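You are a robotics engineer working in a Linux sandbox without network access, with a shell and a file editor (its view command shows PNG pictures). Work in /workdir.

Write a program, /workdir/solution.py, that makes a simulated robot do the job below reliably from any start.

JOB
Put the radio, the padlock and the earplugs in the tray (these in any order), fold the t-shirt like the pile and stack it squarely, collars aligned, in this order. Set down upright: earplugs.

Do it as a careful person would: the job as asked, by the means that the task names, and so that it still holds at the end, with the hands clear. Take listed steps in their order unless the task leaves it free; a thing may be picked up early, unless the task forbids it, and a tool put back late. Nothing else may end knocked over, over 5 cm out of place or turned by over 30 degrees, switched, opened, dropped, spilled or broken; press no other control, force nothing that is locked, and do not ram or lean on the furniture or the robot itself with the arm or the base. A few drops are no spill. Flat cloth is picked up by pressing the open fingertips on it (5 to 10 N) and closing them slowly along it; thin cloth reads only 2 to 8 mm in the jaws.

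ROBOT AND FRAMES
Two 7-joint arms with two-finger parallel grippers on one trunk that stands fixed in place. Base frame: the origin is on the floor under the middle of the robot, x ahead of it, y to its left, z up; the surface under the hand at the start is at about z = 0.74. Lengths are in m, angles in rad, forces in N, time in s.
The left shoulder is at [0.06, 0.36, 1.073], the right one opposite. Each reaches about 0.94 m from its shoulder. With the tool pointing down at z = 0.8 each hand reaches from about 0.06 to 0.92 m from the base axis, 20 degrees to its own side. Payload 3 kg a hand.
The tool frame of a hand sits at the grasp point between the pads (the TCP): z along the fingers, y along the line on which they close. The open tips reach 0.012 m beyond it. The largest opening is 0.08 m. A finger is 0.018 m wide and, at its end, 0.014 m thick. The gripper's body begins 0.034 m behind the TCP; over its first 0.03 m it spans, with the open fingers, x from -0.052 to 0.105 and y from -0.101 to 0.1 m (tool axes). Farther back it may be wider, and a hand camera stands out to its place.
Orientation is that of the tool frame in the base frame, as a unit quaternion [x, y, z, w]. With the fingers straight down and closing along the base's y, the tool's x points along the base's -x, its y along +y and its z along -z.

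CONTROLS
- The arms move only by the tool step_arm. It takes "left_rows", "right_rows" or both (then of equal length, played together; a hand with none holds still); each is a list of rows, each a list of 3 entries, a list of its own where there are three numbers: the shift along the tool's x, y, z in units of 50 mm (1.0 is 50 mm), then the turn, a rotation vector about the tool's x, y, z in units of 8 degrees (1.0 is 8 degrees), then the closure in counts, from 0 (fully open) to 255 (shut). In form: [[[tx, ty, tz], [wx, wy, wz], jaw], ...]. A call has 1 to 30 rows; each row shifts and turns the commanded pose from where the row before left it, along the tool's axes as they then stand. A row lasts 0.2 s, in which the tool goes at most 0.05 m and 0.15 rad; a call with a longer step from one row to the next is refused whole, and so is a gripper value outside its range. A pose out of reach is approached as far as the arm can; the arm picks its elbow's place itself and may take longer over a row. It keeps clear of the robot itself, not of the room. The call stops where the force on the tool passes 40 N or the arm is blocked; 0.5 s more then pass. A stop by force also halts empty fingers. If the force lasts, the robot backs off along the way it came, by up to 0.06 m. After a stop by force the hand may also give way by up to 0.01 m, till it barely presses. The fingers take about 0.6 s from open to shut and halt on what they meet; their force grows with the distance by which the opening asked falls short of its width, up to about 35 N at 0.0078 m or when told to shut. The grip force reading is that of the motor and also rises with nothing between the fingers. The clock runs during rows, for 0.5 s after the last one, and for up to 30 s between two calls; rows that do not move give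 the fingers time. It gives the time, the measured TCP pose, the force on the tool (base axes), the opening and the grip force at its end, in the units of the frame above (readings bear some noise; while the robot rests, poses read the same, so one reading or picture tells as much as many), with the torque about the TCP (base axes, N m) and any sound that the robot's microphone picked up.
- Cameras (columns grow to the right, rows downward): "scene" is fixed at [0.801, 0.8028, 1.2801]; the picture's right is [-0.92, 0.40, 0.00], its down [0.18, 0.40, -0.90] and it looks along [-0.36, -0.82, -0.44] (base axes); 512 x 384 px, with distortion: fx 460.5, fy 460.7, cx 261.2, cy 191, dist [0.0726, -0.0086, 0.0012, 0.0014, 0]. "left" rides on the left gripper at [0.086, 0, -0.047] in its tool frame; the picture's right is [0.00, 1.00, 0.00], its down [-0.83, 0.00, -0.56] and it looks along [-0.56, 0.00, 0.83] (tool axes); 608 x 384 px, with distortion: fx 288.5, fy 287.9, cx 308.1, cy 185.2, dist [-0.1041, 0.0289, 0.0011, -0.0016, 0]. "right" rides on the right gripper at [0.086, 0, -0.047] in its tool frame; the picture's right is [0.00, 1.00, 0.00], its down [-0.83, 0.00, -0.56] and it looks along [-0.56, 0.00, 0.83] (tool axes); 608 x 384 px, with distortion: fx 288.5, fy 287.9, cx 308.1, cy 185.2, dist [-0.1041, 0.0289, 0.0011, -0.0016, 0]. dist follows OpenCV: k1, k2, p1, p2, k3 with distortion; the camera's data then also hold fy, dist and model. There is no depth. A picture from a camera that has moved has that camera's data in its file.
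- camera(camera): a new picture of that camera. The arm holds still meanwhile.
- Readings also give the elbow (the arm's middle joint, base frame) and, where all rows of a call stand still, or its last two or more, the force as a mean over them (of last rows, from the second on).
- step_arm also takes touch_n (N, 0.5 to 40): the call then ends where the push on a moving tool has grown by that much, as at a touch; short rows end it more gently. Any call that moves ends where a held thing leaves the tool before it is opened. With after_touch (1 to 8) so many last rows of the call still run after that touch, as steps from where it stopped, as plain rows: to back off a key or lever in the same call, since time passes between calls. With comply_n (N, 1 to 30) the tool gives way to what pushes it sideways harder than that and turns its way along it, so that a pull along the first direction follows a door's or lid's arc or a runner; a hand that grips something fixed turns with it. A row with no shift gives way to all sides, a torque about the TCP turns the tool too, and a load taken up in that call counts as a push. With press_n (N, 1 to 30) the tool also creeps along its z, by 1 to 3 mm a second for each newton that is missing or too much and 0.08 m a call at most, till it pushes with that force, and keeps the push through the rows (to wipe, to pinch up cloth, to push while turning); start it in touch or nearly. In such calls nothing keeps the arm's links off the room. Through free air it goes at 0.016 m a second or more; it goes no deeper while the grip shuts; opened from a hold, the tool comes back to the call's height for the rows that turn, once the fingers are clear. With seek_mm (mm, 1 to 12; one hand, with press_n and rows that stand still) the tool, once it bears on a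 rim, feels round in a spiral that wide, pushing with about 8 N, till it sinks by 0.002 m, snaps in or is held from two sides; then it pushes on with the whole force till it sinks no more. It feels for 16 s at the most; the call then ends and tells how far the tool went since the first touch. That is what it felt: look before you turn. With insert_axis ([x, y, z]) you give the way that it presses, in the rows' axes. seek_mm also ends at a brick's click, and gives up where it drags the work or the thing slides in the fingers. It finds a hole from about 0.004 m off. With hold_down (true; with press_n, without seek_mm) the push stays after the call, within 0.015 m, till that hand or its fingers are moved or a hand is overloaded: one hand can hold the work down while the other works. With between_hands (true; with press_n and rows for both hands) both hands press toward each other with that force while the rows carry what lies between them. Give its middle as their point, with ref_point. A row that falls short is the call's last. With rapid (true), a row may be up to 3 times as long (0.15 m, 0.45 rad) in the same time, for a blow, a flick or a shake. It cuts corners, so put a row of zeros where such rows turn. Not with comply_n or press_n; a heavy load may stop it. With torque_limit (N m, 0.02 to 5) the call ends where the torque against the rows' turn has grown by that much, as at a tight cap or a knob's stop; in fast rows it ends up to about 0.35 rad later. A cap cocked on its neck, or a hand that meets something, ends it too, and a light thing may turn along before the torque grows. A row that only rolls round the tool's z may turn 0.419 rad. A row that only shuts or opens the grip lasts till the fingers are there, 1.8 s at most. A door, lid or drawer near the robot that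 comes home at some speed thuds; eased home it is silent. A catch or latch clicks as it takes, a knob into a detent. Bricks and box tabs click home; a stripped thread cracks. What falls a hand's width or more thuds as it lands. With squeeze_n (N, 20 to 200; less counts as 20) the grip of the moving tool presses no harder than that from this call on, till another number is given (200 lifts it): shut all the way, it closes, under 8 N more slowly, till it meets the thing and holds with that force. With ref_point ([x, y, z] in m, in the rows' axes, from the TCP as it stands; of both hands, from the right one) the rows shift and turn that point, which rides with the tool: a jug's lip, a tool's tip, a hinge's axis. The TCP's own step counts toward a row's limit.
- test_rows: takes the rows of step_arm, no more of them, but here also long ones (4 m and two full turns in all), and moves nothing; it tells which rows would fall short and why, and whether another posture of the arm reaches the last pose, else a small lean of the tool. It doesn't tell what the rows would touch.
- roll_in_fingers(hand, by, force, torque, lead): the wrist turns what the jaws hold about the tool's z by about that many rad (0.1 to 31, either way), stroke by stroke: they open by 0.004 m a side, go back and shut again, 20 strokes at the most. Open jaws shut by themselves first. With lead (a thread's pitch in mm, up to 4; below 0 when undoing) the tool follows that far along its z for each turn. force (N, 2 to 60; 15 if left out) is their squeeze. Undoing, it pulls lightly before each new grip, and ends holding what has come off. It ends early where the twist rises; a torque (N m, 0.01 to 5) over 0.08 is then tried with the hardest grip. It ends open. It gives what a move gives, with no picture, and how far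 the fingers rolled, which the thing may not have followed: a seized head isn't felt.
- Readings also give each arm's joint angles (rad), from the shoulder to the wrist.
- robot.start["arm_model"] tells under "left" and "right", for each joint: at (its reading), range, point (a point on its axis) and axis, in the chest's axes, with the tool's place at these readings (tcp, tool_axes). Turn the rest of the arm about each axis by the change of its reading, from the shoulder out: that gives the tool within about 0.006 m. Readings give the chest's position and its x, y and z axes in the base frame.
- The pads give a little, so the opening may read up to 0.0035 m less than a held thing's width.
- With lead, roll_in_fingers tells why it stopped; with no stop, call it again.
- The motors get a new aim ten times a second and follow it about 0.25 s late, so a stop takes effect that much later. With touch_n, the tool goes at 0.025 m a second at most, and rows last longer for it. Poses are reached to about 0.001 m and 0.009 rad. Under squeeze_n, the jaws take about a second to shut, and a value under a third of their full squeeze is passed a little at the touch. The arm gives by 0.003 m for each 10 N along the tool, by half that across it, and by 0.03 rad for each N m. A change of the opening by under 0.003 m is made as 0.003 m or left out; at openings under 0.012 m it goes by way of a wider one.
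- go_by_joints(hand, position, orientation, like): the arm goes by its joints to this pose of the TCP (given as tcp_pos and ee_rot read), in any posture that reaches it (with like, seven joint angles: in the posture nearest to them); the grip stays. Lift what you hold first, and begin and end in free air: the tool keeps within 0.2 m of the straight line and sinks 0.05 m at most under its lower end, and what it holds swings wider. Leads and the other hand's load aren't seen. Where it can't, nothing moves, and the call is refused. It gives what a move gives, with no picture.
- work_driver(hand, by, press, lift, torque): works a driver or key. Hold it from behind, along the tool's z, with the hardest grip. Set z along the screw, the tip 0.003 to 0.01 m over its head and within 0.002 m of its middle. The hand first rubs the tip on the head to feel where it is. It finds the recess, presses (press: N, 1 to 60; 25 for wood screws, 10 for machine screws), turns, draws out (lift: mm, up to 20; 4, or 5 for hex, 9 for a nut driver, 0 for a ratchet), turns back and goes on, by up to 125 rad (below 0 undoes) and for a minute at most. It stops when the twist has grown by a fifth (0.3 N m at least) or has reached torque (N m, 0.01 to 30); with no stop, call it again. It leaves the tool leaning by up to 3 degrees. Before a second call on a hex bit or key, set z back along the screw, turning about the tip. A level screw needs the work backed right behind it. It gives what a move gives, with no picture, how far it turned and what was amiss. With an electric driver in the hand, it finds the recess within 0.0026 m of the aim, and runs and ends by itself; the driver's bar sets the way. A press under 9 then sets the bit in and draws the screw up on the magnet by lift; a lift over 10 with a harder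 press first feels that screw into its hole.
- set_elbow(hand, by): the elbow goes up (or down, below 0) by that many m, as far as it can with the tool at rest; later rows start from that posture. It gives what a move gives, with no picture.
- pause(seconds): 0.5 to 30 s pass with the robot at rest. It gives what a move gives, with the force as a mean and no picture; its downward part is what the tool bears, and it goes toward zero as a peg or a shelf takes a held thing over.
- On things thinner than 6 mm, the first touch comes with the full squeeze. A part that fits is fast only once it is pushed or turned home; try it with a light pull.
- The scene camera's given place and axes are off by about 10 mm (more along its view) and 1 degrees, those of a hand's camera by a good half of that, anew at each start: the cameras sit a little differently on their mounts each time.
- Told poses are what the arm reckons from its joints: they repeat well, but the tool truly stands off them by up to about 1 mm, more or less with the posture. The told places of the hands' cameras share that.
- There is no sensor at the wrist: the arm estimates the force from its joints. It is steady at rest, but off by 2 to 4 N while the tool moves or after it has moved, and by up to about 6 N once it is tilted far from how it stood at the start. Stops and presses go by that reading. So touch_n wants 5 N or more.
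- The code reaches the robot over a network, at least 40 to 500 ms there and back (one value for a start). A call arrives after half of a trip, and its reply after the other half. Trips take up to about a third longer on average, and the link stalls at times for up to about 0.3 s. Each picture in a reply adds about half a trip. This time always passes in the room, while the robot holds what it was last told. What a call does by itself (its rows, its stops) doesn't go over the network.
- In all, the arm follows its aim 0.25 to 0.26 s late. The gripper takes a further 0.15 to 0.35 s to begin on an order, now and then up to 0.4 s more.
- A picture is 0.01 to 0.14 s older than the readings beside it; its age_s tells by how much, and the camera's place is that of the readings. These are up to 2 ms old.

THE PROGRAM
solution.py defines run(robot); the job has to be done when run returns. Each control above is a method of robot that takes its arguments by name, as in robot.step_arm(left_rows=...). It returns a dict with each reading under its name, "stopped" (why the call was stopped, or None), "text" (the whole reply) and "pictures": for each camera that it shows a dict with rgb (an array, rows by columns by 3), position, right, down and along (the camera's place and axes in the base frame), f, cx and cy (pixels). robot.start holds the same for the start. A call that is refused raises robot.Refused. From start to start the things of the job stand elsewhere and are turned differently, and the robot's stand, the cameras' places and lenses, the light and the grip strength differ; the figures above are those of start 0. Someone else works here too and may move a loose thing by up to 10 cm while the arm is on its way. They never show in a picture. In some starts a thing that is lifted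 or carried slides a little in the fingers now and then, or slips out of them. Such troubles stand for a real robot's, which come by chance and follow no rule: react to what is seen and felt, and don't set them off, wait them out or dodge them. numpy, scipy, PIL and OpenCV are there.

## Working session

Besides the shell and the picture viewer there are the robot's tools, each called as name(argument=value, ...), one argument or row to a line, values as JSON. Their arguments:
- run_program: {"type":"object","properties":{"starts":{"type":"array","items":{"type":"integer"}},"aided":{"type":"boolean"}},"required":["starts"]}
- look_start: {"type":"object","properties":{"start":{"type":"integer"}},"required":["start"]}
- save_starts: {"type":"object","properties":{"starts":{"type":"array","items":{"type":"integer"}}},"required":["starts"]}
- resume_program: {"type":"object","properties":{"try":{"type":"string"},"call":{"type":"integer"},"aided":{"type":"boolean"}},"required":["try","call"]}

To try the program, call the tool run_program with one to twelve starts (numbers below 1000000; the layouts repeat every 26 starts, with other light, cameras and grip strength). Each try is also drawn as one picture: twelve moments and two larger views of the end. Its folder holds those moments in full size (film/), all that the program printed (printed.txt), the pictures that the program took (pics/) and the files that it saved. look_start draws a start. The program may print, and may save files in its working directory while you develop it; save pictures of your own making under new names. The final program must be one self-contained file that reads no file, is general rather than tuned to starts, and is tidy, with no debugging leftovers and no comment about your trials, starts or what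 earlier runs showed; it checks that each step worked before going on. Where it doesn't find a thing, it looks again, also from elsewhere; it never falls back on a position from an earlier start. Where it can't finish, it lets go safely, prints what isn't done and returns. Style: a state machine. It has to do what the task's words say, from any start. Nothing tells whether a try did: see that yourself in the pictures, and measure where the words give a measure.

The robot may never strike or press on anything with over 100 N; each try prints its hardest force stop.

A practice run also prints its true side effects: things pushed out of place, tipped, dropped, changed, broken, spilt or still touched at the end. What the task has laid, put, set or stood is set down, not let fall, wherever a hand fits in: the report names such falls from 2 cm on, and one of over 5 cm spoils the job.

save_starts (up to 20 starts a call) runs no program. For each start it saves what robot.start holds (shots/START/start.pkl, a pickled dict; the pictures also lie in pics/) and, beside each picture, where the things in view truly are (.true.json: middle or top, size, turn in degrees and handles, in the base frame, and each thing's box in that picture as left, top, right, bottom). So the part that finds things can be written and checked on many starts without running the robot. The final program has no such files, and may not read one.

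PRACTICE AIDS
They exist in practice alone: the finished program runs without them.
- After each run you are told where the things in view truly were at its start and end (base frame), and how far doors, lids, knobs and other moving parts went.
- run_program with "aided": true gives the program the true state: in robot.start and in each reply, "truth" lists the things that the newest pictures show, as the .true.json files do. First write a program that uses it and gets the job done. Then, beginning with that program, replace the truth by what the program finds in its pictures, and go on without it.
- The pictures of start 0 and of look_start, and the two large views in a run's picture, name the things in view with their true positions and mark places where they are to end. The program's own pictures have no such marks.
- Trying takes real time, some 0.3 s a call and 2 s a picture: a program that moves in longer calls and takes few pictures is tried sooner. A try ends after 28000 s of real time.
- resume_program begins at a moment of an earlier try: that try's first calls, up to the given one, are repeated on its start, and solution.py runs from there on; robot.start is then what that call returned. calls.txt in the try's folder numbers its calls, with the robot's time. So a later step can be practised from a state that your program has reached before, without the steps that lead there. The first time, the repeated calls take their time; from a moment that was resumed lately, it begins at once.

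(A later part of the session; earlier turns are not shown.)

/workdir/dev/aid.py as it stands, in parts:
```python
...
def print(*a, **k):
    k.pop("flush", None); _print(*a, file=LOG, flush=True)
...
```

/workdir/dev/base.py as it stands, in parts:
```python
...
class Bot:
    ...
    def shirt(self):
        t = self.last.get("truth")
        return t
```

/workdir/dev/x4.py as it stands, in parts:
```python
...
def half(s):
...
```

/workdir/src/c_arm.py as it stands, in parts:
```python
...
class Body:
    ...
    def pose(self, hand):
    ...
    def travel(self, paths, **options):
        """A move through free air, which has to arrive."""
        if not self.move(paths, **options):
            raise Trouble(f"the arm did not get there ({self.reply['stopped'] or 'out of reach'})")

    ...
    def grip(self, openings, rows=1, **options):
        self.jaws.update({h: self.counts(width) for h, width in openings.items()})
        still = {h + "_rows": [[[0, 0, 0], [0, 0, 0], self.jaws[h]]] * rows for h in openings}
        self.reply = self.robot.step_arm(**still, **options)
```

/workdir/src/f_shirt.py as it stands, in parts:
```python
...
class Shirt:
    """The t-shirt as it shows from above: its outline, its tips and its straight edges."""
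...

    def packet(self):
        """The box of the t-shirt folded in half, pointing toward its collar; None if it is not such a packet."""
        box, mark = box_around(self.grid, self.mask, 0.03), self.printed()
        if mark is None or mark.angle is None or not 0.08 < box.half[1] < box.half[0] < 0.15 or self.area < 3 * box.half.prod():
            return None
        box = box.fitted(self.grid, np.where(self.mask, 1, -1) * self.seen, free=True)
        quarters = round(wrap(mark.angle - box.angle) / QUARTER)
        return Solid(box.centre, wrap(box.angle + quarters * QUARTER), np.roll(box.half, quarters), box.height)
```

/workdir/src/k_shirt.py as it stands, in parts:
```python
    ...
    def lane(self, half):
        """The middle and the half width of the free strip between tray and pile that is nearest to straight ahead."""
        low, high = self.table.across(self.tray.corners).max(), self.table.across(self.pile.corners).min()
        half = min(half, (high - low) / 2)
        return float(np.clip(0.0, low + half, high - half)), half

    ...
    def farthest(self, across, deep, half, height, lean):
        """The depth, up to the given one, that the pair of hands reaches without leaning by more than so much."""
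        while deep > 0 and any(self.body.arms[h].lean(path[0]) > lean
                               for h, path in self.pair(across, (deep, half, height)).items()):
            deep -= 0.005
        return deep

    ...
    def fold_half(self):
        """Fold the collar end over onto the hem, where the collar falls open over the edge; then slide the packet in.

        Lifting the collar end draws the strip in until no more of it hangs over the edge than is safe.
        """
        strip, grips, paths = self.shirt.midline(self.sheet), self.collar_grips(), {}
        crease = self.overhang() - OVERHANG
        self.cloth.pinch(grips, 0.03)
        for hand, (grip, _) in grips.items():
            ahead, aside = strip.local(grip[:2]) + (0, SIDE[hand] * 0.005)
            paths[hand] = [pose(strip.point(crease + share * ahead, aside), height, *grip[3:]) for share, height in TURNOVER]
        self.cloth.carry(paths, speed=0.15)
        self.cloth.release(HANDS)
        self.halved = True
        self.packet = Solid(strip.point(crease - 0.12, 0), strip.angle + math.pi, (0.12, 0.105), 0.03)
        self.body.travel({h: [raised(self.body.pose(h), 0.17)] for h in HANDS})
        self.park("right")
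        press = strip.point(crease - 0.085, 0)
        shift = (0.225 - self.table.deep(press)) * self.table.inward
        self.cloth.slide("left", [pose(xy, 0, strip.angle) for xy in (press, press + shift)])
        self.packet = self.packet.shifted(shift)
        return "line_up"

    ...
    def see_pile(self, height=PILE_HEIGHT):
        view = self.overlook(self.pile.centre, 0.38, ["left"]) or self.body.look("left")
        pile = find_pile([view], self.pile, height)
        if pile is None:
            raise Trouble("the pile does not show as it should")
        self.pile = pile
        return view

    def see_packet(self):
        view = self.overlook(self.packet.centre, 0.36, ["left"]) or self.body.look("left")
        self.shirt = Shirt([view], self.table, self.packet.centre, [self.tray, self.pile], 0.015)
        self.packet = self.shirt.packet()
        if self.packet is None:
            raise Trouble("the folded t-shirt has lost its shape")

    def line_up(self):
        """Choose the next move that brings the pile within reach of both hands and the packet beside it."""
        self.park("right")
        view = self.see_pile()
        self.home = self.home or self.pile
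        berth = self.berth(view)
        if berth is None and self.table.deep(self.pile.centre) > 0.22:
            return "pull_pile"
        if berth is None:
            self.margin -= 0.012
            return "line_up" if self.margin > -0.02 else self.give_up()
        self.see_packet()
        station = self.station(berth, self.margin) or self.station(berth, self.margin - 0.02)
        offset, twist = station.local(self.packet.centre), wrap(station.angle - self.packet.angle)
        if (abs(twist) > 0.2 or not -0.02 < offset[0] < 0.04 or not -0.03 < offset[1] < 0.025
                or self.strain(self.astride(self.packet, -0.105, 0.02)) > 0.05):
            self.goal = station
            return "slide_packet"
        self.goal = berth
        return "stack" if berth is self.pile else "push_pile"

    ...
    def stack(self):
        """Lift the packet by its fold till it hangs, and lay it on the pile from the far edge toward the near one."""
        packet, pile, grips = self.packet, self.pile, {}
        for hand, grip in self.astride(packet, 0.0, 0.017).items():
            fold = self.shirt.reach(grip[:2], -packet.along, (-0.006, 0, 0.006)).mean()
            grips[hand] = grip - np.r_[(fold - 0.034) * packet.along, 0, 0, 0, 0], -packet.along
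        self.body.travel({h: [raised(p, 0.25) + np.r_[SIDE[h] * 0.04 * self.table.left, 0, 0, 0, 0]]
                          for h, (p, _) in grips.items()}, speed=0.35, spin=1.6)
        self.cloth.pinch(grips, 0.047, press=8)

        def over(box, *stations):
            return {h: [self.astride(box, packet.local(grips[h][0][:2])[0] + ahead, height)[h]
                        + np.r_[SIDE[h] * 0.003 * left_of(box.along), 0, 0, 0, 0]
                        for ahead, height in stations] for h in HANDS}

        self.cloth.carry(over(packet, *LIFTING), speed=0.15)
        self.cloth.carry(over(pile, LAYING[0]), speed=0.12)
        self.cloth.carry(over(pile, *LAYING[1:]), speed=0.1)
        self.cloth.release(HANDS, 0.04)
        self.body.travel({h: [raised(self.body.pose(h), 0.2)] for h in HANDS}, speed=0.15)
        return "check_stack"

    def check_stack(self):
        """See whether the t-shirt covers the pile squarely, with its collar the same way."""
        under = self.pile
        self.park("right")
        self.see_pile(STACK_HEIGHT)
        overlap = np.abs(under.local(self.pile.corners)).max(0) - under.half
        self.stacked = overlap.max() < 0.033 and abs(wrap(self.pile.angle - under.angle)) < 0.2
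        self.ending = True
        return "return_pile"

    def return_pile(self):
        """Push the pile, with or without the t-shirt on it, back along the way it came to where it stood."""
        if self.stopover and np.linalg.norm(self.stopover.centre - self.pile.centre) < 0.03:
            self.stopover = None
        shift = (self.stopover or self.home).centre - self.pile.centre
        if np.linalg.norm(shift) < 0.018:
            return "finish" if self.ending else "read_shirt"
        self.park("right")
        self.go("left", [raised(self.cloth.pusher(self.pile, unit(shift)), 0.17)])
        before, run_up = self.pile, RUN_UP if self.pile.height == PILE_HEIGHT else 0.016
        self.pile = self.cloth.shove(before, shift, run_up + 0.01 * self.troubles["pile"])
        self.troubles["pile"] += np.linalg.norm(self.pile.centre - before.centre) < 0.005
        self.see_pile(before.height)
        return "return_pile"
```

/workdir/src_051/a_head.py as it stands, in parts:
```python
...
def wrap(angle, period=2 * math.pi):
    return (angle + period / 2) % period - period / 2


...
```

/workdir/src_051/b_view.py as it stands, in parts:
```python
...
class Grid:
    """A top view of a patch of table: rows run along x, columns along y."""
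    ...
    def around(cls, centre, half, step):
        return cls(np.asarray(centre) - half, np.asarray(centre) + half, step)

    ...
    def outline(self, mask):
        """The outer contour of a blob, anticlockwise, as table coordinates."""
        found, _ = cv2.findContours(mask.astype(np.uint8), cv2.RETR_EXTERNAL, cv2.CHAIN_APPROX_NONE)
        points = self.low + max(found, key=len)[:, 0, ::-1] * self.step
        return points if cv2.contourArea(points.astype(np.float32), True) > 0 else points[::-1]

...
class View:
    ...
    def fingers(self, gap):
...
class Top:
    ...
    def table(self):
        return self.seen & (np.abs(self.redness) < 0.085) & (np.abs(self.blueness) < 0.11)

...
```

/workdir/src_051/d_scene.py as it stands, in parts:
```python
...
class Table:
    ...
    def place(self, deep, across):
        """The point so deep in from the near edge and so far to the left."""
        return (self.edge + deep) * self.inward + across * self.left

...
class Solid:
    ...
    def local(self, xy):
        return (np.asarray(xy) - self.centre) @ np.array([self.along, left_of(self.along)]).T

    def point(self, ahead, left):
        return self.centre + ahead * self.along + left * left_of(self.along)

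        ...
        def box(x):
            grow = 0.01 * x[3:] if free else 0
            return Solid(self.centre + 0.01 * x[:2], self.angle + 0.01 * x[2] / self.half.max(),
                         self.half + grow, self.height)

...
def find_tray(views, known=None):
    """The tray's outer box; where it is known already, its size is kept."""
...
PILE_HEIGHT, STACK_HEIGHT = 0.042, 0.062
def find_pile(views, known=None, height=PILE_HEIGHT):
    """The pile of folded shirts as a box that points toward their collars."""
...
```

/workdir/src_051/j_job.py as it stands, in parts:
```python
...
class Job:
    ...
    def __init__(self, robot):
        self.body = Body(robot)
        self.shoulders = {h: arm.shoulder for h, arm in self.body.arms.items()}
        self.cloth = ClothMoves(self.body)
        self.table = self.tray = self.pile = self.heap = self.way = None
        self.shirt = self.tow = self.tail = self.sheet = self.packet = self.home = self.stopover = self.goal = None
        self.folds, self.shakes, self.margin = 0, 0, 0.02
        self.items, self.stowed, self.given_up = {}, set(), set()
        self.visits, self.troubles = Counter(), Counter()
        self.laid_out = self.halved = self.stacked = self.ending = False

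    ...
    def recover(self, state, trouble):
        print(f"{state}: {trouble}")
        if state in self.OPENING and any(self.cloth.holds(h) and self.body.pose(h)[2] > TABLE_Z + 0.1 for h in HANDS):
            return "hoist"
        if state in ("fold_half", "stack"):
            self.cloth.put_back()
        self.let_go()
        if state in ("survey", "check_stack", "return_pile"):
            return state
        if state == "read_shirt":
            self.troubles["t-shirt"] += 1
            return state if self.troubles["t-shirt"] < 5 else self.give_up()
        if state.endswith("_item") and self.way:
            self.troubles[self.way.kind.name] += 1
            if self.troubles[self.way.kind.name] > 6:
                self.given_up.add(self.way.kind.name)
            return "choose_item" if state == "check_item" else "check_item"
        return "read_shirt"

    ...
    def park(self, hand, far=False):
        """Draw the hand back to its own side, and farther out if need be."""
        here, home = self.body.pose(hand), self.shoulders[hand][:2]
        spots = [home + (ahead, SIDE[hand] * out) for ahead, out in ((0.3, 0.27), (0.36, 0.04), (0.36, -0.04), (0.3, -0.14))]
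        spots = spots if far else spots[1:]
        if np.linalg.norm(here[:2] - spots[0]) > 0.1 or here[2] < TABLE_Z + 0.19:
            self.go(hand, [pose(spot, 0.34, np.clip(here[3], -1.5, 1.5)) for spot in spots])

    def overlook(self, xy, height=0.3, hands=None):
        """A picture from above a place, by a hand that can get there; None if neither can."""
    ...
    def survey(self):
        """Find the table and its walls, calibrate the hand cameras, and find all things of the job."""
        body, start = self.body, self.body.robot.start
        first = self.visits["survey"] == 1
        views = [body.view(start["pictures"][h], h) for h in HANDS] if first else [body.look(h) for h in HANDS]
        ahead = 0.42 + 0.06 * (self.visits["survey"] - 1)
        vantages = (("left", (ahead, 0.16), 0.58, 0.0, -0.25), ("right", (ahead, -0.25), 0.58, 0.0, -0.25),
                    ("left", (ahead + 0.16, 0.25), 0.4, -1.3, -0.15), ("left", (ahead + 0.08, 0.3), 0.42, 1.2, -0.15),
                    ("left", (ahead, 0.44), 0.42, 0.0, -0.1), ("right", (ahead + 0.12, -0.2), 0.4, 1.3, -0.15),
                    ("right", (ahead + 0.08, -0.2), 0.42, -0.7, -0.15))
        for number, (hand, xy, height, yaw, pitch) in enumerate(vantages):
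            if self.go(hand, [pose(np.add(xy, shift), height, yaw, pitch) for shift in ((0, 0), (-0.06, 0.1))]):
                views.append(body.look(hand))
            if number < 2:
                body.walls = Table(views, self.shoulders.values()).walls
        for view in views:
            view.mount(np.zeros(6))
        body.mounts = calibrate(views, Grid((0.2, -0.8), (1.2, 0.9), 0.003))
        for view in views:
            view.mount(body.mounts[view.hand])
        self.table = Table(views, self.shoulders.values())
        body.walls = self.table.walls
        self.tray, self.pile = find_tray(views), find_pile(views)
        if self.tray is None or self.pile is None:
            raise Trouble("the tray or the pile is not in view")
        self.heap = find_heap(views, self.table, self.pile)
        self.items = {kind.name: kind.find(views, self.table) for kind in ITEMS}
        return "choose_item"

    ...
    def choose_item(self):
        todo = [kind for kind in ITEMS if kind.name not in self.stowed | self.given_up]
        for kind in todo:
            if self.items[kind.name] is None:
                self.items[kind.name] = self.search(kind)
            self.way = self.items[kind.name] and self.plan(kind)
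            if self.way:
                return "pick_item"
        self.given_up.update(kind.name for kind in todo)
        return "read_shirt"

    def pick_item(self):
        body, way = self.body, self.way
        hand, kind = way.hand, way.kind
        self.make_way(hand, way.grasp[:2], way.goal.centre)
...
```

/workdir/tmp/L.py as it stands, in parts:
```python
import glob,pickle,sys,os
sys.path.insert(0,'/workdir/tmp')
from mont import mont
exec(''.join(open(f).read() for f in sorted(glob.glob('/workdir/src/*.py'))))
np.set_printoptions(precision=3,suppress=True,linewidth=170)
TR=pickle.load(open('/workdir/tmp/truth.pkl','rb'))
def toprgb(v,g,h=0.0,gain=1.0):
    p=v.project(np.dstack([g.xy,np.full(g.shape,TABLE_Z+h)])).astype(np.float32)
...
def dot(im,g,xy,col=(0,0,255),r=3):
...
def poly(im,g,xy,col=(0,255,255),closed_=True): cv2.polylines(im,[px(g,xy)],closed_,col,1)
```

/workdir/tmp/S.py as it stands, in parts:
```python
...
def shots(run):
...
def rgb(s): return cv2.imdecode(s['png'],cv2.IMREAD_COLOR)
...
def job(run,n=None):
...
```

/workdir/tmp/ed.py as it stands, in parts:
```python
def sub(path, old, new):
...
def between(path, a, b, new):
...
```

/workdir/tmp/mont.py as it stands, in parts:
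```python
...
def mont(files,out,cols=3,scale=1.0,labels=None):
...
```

View /workdir/tmp/a.png

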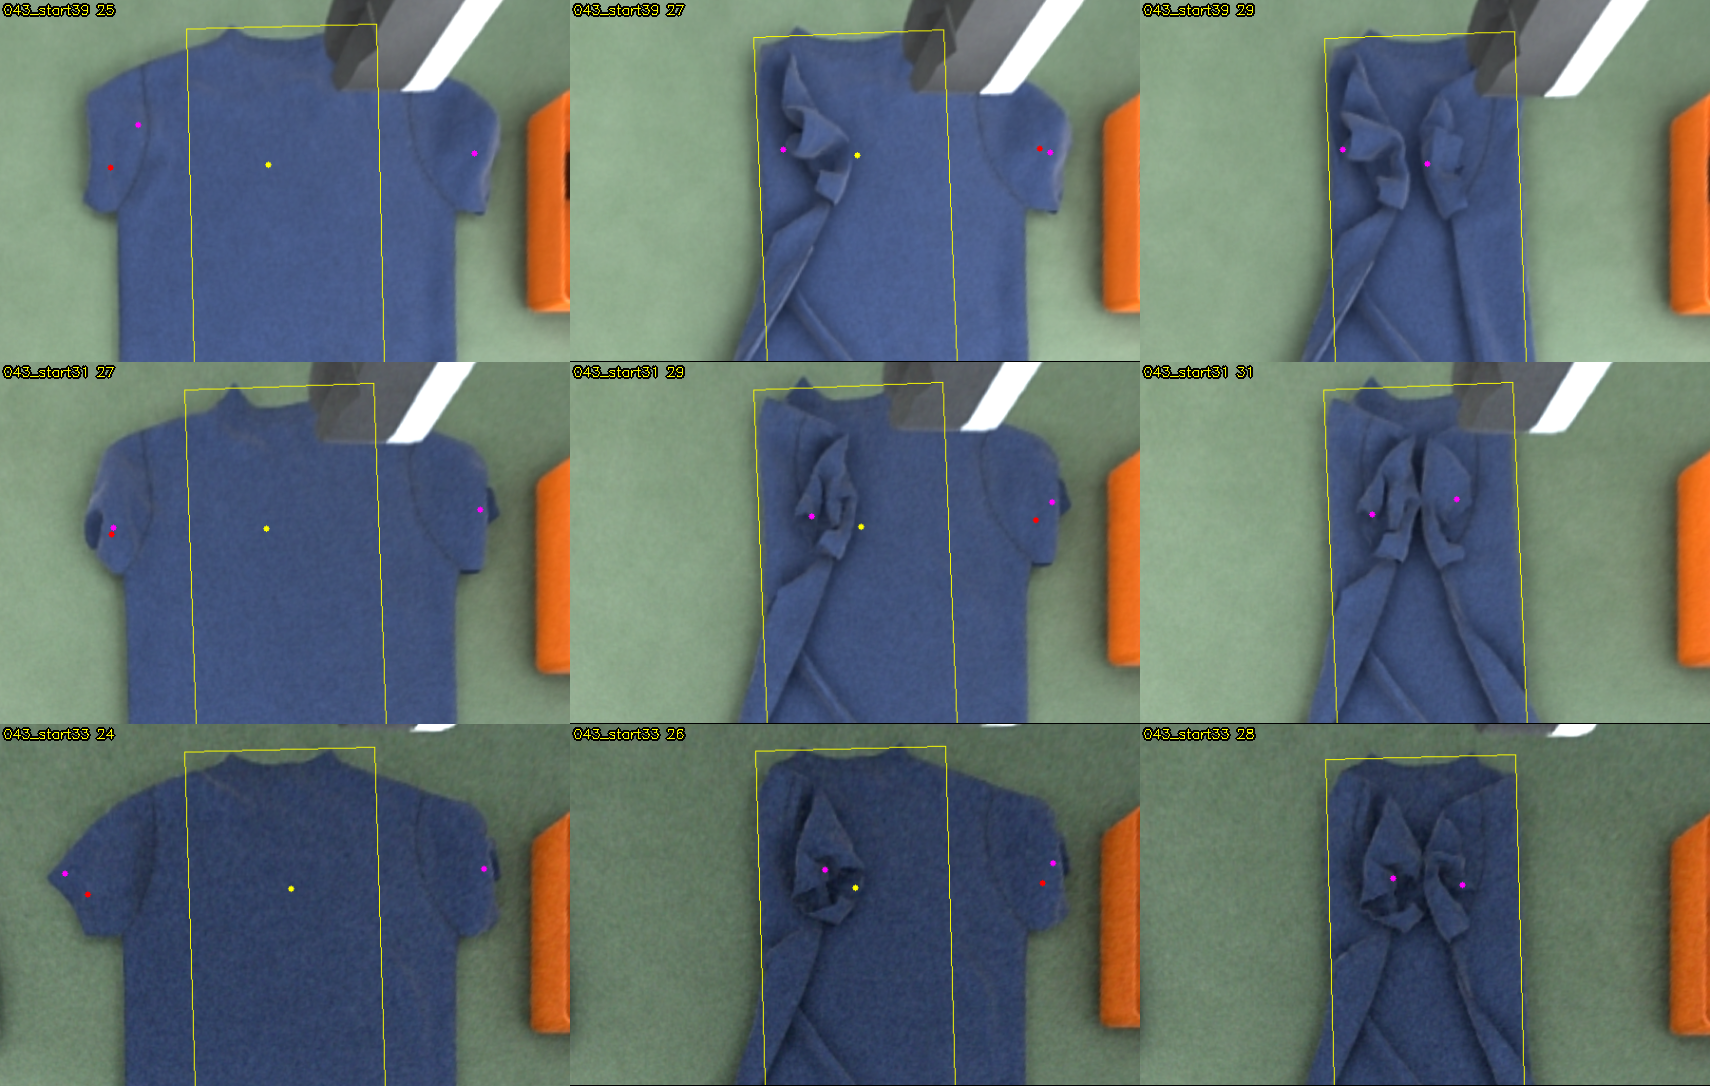

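```bash
cd /workdir && export PYTHONPATH=$PYTHONPATH:tmp && ls shots/21/pics; python3 - <<'E'
from S import *
t=TR[21]; t=t if isinstance(t,list) else list(t.values())
for k in t: print(k['name'],k.get('centre'),k.get('yaw'),k.get('size'))
ims=[cv2.imread(f) for f in sorted(glob.glob('shots/21/pics/*.png'))]
S=shots('039_start21'); print(len(S))
ims+=[rgb(x)[...,::-1].copy() for x in S[:9]]
mont([cv2.resize(i,(608,384)) for i in ims],'tmp/a.png',3,0.9,[str(i) for i in range(len(ims))])
E
grep -E "^STATE|TROUBLE" runs/039_start21/log.txt; head -30 runs/039_start21/log.txt | cut -c1-200
```

```text
000_left.json
000_left.png
000_left.true.json
000_right.json
000_right.png
000_right.true.json
000_scene.json
000_scene.png
000_scene.true.json
radio [0.691, 0.108, 0.755] -125.0 [0.05, 0.138, 0.03]
shirt tray None -45.0 [0.184, 0.204]
padlock [0.626, 0.294, 0.75] -163.0 [0.038, 0.081, 0.02]
earplugs [0.373, 0.595, 0.762] 36.0 [0.044, 0.044, 0.045]
blue t-shirt [0.607, 0.508, 0.77] None None
folded blue t-shirt [0.313, 0.815, 0.771] -12.0 [0.215, 0.244, 0.021]
folded blue t-shirt [0.31, 0.825, 0.75] -15.0 [0.215, 0.244, 0.021]
STATE survey after #0 cpu 0.7
TROUBLE survey the tray or the pile is not in view line 2122
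STATE survey after #14 cpu 5.7
TROUBLE survey the tray or the pile is not in view line 2122
STATE survey after #30 cpu 10.4
TROUBLE survey the tray or the pile is not in view line 2122
STATE survey after #46 cpu 15.2
STATE survey after #0 cpu 0.7
  #0 look left shot 0
  #0 look right shot 1
  #1 [2.5|2] go_b n= {'hand': 'left'} l:[0.42 0.16 1.32] g80.0 F[1. 0. 0.] r:[0.519 0.037 1.068] g80.0 F[-1.  0. -0.] 
  #2 look left shot 2
  #3 [4.9|6] go_b n= {'hand': 'right'} l:[0.42 0.16 1.32] g80.0 F[-2.  0.  1.] r:[ 0.42 -0.25  1.32] g80.0 F[ 0. -0. -2.] 
  #4 look right shot 3
  #5 [8.0|11] go_b n= {'hand': 'left'} l:[0.58 0.25 1.14] g80.0 F[-2. -2.  0.] r:[ 0.42 -0.25  1.32] g80.0 F[-1. -0. -1.] 
  #6 look left shot 4
  #7 [12.0|15] go_b n= {'hand': 'left'} l:[0.5  0.3  1.16] g80.0 F[-0. -1. -0.] r:[ 0.42 -0.25  1.32] g80.0 F[-2. -1. -2.] 
  #8 look left shot 5
  #9 [14.9|19] go_b n= {'hand': 'left'} l:[0.42 0.44 1.16] g80.0 F[-2. -1. -1.] r:[ 0.42 -0.25  1.32] g80.0 F[-1. -1. -2.] 
  #10 look left shot 6
  #11 [17.4|22] go_b n= {'hand': 'right'} l:[0.42 0.44 1.16] g80.0 F[-1. -2. -2.] r:[ 0.54 -0.2   1.14] g80.0 F[-0.  0.  0.] 
  #12 look right shot 7
  #13 [20.9|27] go_b n= {'hand': 'right'} l:[0.42 0.44 1.16] g80.0 F[-1. -2.  0.] r:[ 0.5  -0.2   1.16] g80.0 F[ 1.  1. -0.] 
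  #14 look right shot 8
TROUBLE survey the tray or the pile is not in view line 2122
STATE survey after #14 cpu 5.7
  #15 look left shot 9
  #16 look right shot 10
  #17 [27.9|46] go_b n= {'hand': 'left'} l:[0.48 0.16 1.32] g80.0 F[-1.  1. -3.] r:[ 0.5  -0.2   1.16] g80.0 F[-3. -1. -1.] 
  #18 look left shot 11
  #19 [29.8|50] go_b n= {'hand': 'right'} l:[0.48 0.16 1.32] g80.0 F[-2. -2. -1.] r:[ 0.42 -0.15  1.32] g80.0 F[-1. -1. -0.] 
  #20 look right shot 12
  #21 [32.9|54] go_b n= {'hand': 'left'} l:[0.64 0.25 1.14] g80.0 F[-2. -3.  2.] r:[ 0.42 -0.15  1.32] g80.0 F[-1.  1. -2.] 
  #22 look left shot 13
  #23 [37.1|58] go_b n= {'hand': 'left'} l:[0.56 0.3  1.16] g80.0 F[-0. -2. -1.] r:[ 0.42 -0.15  1.32] g80.0 F[-1. -0. -1.] 
  #24 look left shot 14
  #25 [39.9|61] go_b n= {'hand': 'left'} l:[0.48 0.44 1.16] g80.0 F[-0. -4. -2.] r:[ 0.42 -0.15  1.32] g80.0 F[ 0.  0. -1.] Traceback (most recent call last):
  File "<stdin>", line 3, in <module>
KeyError: 'name'
```

View /workdir/tmp/a.png

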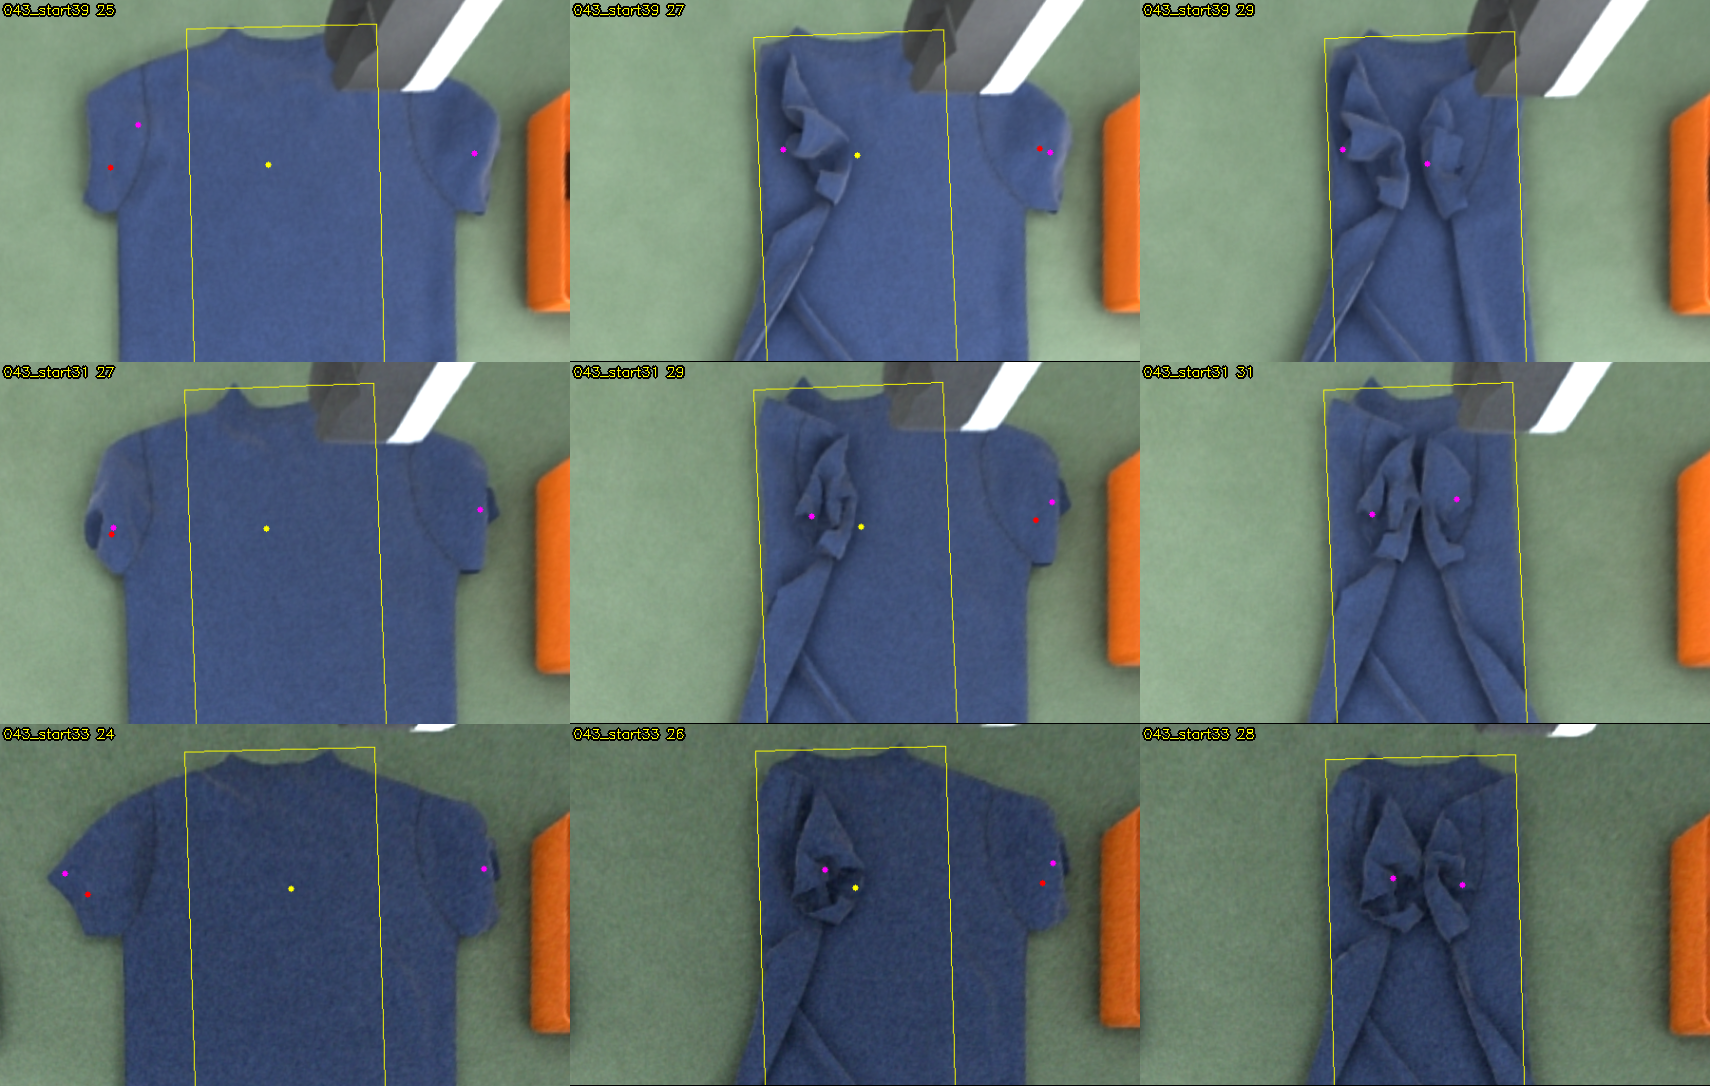

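```bash
cd /workdir && export PYTHONPATH=$PYTHONPATH:tmp && python3 - <<'E'
from S import *
print(TR[21].keys() if isinstance(TR[21],dict) else '')
print([ (k,v.get('centre')) for k,v in TR[21].items() if isinstance(v,dict)])
ims=[cv2.imread(f) for f in sorted(glob.glob('shots/21/pics/*.png'))]
S=shots('039_start21'); print(len(S))
ims+=[rgb(x)[...,::-1].copy() for x in S[2:8]]
mont([cv2.resize(i,(608,384)) for i in ims],'tmp/a.png',3,1.0,[str(i) for i in range(len(ims))])
j=job('039_start21'); print(j.table.edge,j.table.yaw,j.table.walls,j.tray and j.tray.centre,j.pile)
E
```

```text
dict_keys(['radio', 'shirt tray', 'padlock', 'earplugs', 'blue t-shirt', 'pile_top', 'pile_low', 'tray'])
[('radio', [0.691, 0.108, 0.755]), ('shirt tray', None), ('padlock', [0.626, 0.294, 0.75]), ('earplugs', [0.373, 0.595, 0.762]), ('blue t-shirt', [0.607, 0.508, 0.77]), ('pile_top', [0.313, 0.815, 0.771]), ('pile_low', [0.31, 0.825, 0.75]), ('tray', [0.877, 0.24, 0.76])]
27
0.4874571239470901 0.7810348402674625 [(array([-0.704,  0.71 ]), np.float64(-0.6377757823758418)), (array([-0.71 , -0.704]), np.float64(-1.2899093952588916))] [0.876 0.241] None
```

View /workdir/tmp/a.png

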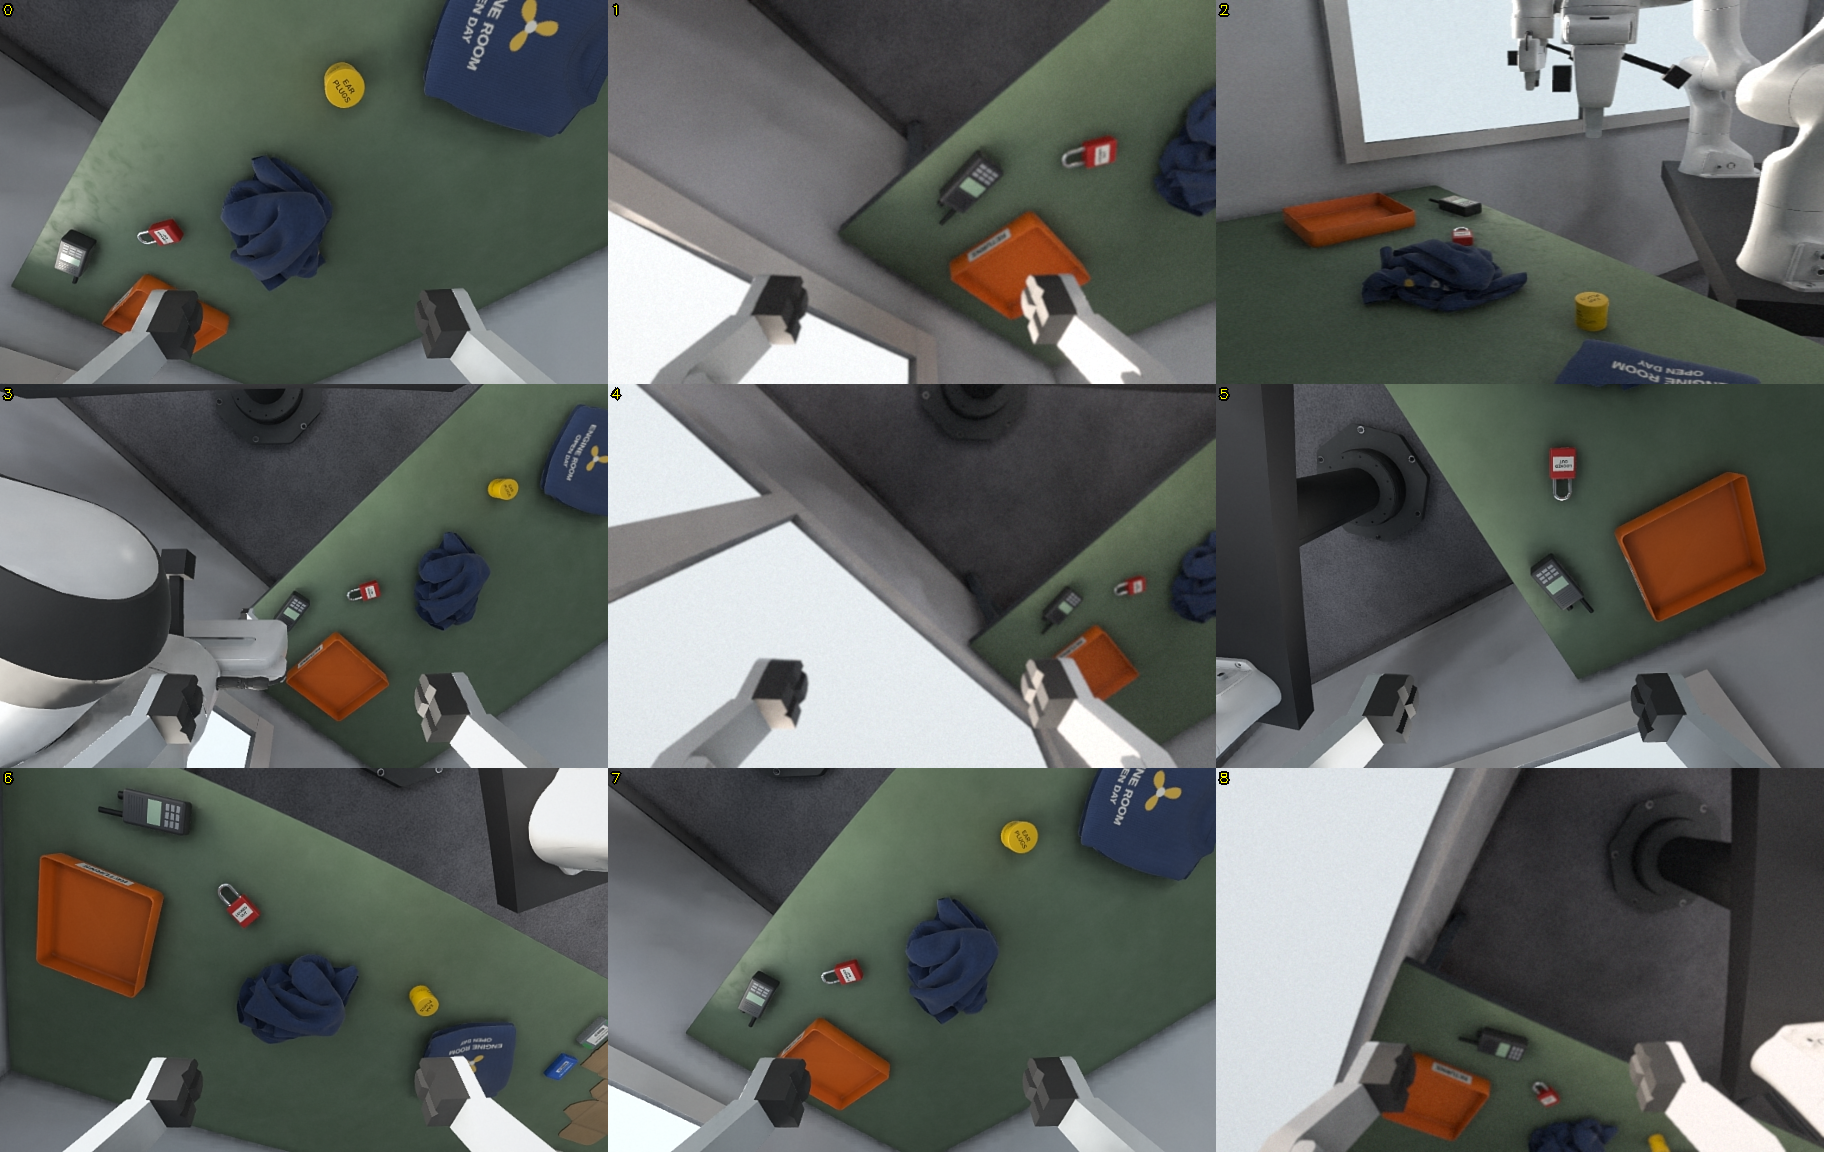

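```bash
cd /workdir && export PYTHONPATH=$PYTHONPATH:tmp && python3 - <<'E'
from ed import *
sub(J,'''        self.tray, self.pile = find_tray(views), find_pile(views)
        if self.tray is None or self.pile is None:
''','''        self.tray, self.pile = find_tray(views), find_pile(views)
        if self.tray is None or self.pile is None:
            views += filter(None, [self.overlook(self.table.place(0.28, across), 0.4) for across in (-0.35, 0.25, 0.45)])
            self.tray, self.pile = find_tray(views), find_pile(views)
        if self.tray is None or self.pile is None:
''')
sub(J,'''        self.given_up.update(kind.name for kind in todo)
        return "read_shirt"
''','''        self.given_up.update(kind.name for kind in todo)
        if self.farthest(self.lane(0.25)[0], 0.2, 0.155, 0.05, 0.5) < 0.15:
            print("The hands cannot work together on this table.")
            return "finish"
        return "read_shirt"
''')
sub(F,'''    def packet(self):''','''    def jut(self, box):
        """The point of the outline that sticks out most beyond one of a box's long sides, and by how much."""
        beyond = np.abs(box.local(self.outline)[:, 1]) - box.half[1]
        return self.outline[beyond > beyond.max() - 0.003][0], beyond.max()

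    def packet(self):''')
sub(F,"self.outline[beyond > beyond.max() - 0.003][0], beyond.max()","self.outline[np.argmax(beyond)], beyond.max()")
sub(K,'''        self.park("right")
        view = self.see_pile()
        self.home = self.home or self.pile
''','''        self.park("right")
        view = self.see_pile()
        self.home = self.home or self.pile
''')
sub(K,'''        self.see_packet()
        station =''','''        self.see_packet()
        if self.visits["fold_half"] < 3 and (self.shirt.jut(self.packet)[1] > 0.04
                                             or np.abs(self.packet.half - self.pile.half - 0.003).max() > 0.015):
            print("line_up: the t-shirt is not folded like the pile")
            self.halved, self.sheet = False, None
            return "read_shirt"
        station =''')
between(K,'''    def check_stack(self):''','''    def return_pile(self):''','''    def check_stack(self):
        """See whether the t-shirt covers the pile squarely, with its collar the same way and nothing sticking out."""
        self.park("right")
        view = self.see_pile(STACK_HEIGHT)
        self.ending = True
        self.goal, jut = Shirt([view], self.table, self.pile.centre, [], 0.048).jut(self.pile)
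        if jut > 0.011 and self.visits["tuck_in"] < 3:
            return "tuck_in"
        overlap = np.abs(self.under.local(self.pile.corners)).max(0) - self.under.half
        self.stacked = jut < 0.017 and overlap.max() < 0.033 and abs(wrap(self.pile.angle - self.under.angle)) < 0.2
        return "return_pile"

    def tuck_in(self):
        """Scoop what sticks out at a side of the stack back between the t-shirt's layers with the shut fingers."""
        body, stack = self.body, self.pile
        ahead, aside = stack.local(self.goal)
        side, edge = np.sign(aside), stack.half[1]
        yaw = self.cloth.yaw("left", [self.goal], stack.along)
        path = [pose(stack.point(ahead, side * reach), height, yaw) for reach, height in (
            (abs(aside) + 0.025, 0.17), (abs(aside) + 0.025, 0.04), (edge + 0.02, 0.056), (edge - 0.002, 0.057),
            (edge + 0.025, 0.06), (edge + 0.025, 0.17))]
        body.travel({"left": path[:1]}, speed=0.35, spin=1.6, opening=0.003)
        body.travel({"left": path[1:]}, speed=0.1)
        body.grip({"left": 0.08})
        return "check_stack"

''')
sub(K,'''        packet, pile, grips = self.packet, self.pile, {}
''','''        packet, pile, grips, self.under = self.packet, self.pile, {}, self.pile
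''')
sub(J,"self.shirt = self.tow = self.tail = self.sheet = self.packet = self.home = self.stopover = self.goal = None","self.shirt = self.tow = self.tail = self.sheet = self.packet = None\n        self.home = self.stopover = self.under = self.goal = None")
sub(J,'''        if state in ("survey", "check_stack", "return_pile"):
            return state
''','''        if state in ("survey", "check_stack", "return_pile"):
            return state
        if state == "tuck_in":
            return "check_stack"
''')
E
grep -n "def between" -A8 tmp/ed.py; sed -n '/def check_stack/,$p' src/k_shirt.py | head -50
cat > tmp/n4.py <<'E'
from S import *
ims=[];labs=[]
for d in sorted(glob.glob('runs/0[345]*_start*')):
    r=os.path.basename(d)
    if not os.path.exists(d+'/shots.pkl') or not int(sys.argv[1])<=int(r[:3])<=int(sys.argv[2]): continue
    S=shots(r)
    for k,x in enumerate(S):
        if x['state']!='check_stack': continue
        j=job(r,x['n']-1); v=view(x)
        b=find_pile([v],j.pile,STACK_HEIGHT)
        if b is None: print(r,k,'none'); continue
        sh=Shirt([v],j.table,b.centre,[],0.048); p,jut=sh.jut(b)
        print(r,k,'size',2*b.half,'jut',round(jut,3),b.local(p),'overlap',np.abs(j.pile.local(b.corners)).max(0)-j.pile.half,round(b.angle-j.pile.angle,2))
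        g=Grid.around(b.centre,0.17,0.001); im=toprgb(view(S[k]),g,0.05,1.3); poly(im,g,b.corners); poly(im,g,sh.outline,(0,0,255)); dot(im,g,p); ims.append(im); labs.append(f'{r} {k}')
mont(ims,'tmp/a.png',5,1.0,labs)
E
python3 tmp/n4.py 38 52
```

```text
3:def between(path, a, b, new):
4-    s=open(path).read(); i=s.index(a); j=s.index(b,i) if b else len(s); open(path,'w').write(s[:i]+new+s[j:])
5-J='src/j_job.py';K='src/k_shirt.py';G='src/g_cloth.py';F='src/f_shirt.py';A='src/a_head.py';C='src/c_arm.py';D='src/d_scene.py';B='src/b_view.py';I='src/e_items.py'
    def check_stack(self):
        """See whether the t-shirt covers the pile squarely, with its collar the same way and nothing sticking out."""
        self.park("right")
        view = self.see_pile(STACK_HEIGHT)
        self.ending = True
        self.goal, jut = Shirt([view], self.table, self.pile.centre, [], 0.048).jut(self.pile)
        if jut > 0.011 and self.visits["tuck_in"] < 3:
            return "tuck_in"
        overlap = np.abs(self.under.local(self.pile.corners)).max(0) - self.under.half
        self.stacked = jut < 0.017 and overlap.max() < 0.033 and abs(wrap(self.pile.angle - self.under.angle)) < 0.2
        return "return_pile"

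    def tuck_in(self):
        """Scoop what sticks out at a side of the stack back between the t-shirt's layers with the shut fingers."""
        body, stack = self.body, self.pile
        ahead, aside = stack.local(self.goal)
        side, edge = np.sign(aside), stack.half[1]
        yaw = self.cloth.yaw("left", [self.goal], stack.along)
        path = [pose(stack.point(ahead, side * reach), height, yaw) for reach, height in (
            (abs(aside) + 0.025, 0.17), (abs(aside) + 0.025, 0.04), (edge + 0.02, 0.056), (edge - 0.002, 0.057),
            (edge + 0.025, 0.06), (edge + 0.025, 0.17))]
        body.travel({"left": path[:1]}, speed=0.35, spin=1.6, opening=0.003)
        body.travel({"left": path[1:]}, speed=0.1)
        body.grip({"left": 0.08})
        return "check_stack"

    def return_pile(self):
        """Push the pile, with or without the t-shirt on it, back along the way it came to where it stood."""
        if self.stopover and np.linalg.norm(self.stopover.centre - self.pile.centre) < 0.03:
            self.stopover = None
        shift = (self.stopover or self.home).centre - self.pile.centre
        if np.linalg.norm(shift) < 0.018:
            return "finish" if self.ending else "read_shirt"
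        self.park("right")
        self.go("left", [raised(self.cloth.pusher(self.pile, unit(shift)), 0.17)])
        before, run_up = self.pile, RUN_UP if self.pile.height == PILE_HEIGHT else 0.016
        self.pile = self.cloth.shove(before, shift, run_up + 0.01 * self.troubles["pile"])
        self.troubles["pile"] += np.linalg.norm(self.pile.centre - before.centre) < 0.005
        self.see_pile(before.height)
        return "return_pile"
038_start3 56 size [0.236 0.231] jut 0.008 [ 0.003 -0.123] overlap [0.022 0.023] 0.06
040_start12 42 size [0.239 0.222] jut 0.009 [ 0.038 -0.12 ] overlap [0.019 0.019] 0.02
042_start19 15 size [0.248 0.228] jut 0.009 [-0.029 -0.123] overlap [0.018 0.019] 0.0
043_start30 45 size [0.24  0.212] jut 0.012 [-0.106 -0.118] overlap [0.013 0.012] -0.0
043_start31 45 size [0.242 0.212] jut 0.016 [-0.092 -0.122] overlap [0.017 0.011] 0.01
043_start32 48 size [0.238 0.21 ] jut 0.013 [-0.061 -0.118] overlap [0.02  0.012] 0.01
043_start33 42 size [0.244 0.213] jut 0.009 [ 0.013 -0.115] overlap [0.031 0.013] -0.04
043_start39 41 size [0.246 0.212] jut 0.022 [-0.041 -0.128] overlap [0.022 0.008] 0.01
044_start33 0 size [0.239 0.212] jut 0.009 [ 0.008 -0.115] overlap [0.019 0.014] -0.06
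045_start33 0 size [0.243 0.21 ] jut 0.009 [-0.042 -0.114] overlap [0.016 0.011] -0.01
046_start33 0 size [0.26  0.216] jut 0.009 [-0.012 -0.117] overlap [0.047 0.016] -0.05
047_start33 0 size [0.246 0.22 ] jut 0.01 [ 0.066 -0.12 ] overlap [0.024 0.02 ] -0.06
048_start33 0 size [0.235 0.219] jut 0.009 [ 0.068 -0.119] overlap [0.02  0.018] -0.05
050_start33 0 size [0.244 0.218] jut 0.008 [ 0.028 -0.118] overlap [0.022 0.019] -0.07
051_start33 0 size [0.242 0.22 ] jut 0.009 [ 0.028 -0.119] overlap [0.016 0.015] -0.04
052_start33 0 size [0.24  0.219] jut 0.008 [ 0.043 -0.118] overlap [0.019 0.022] -0.07
```

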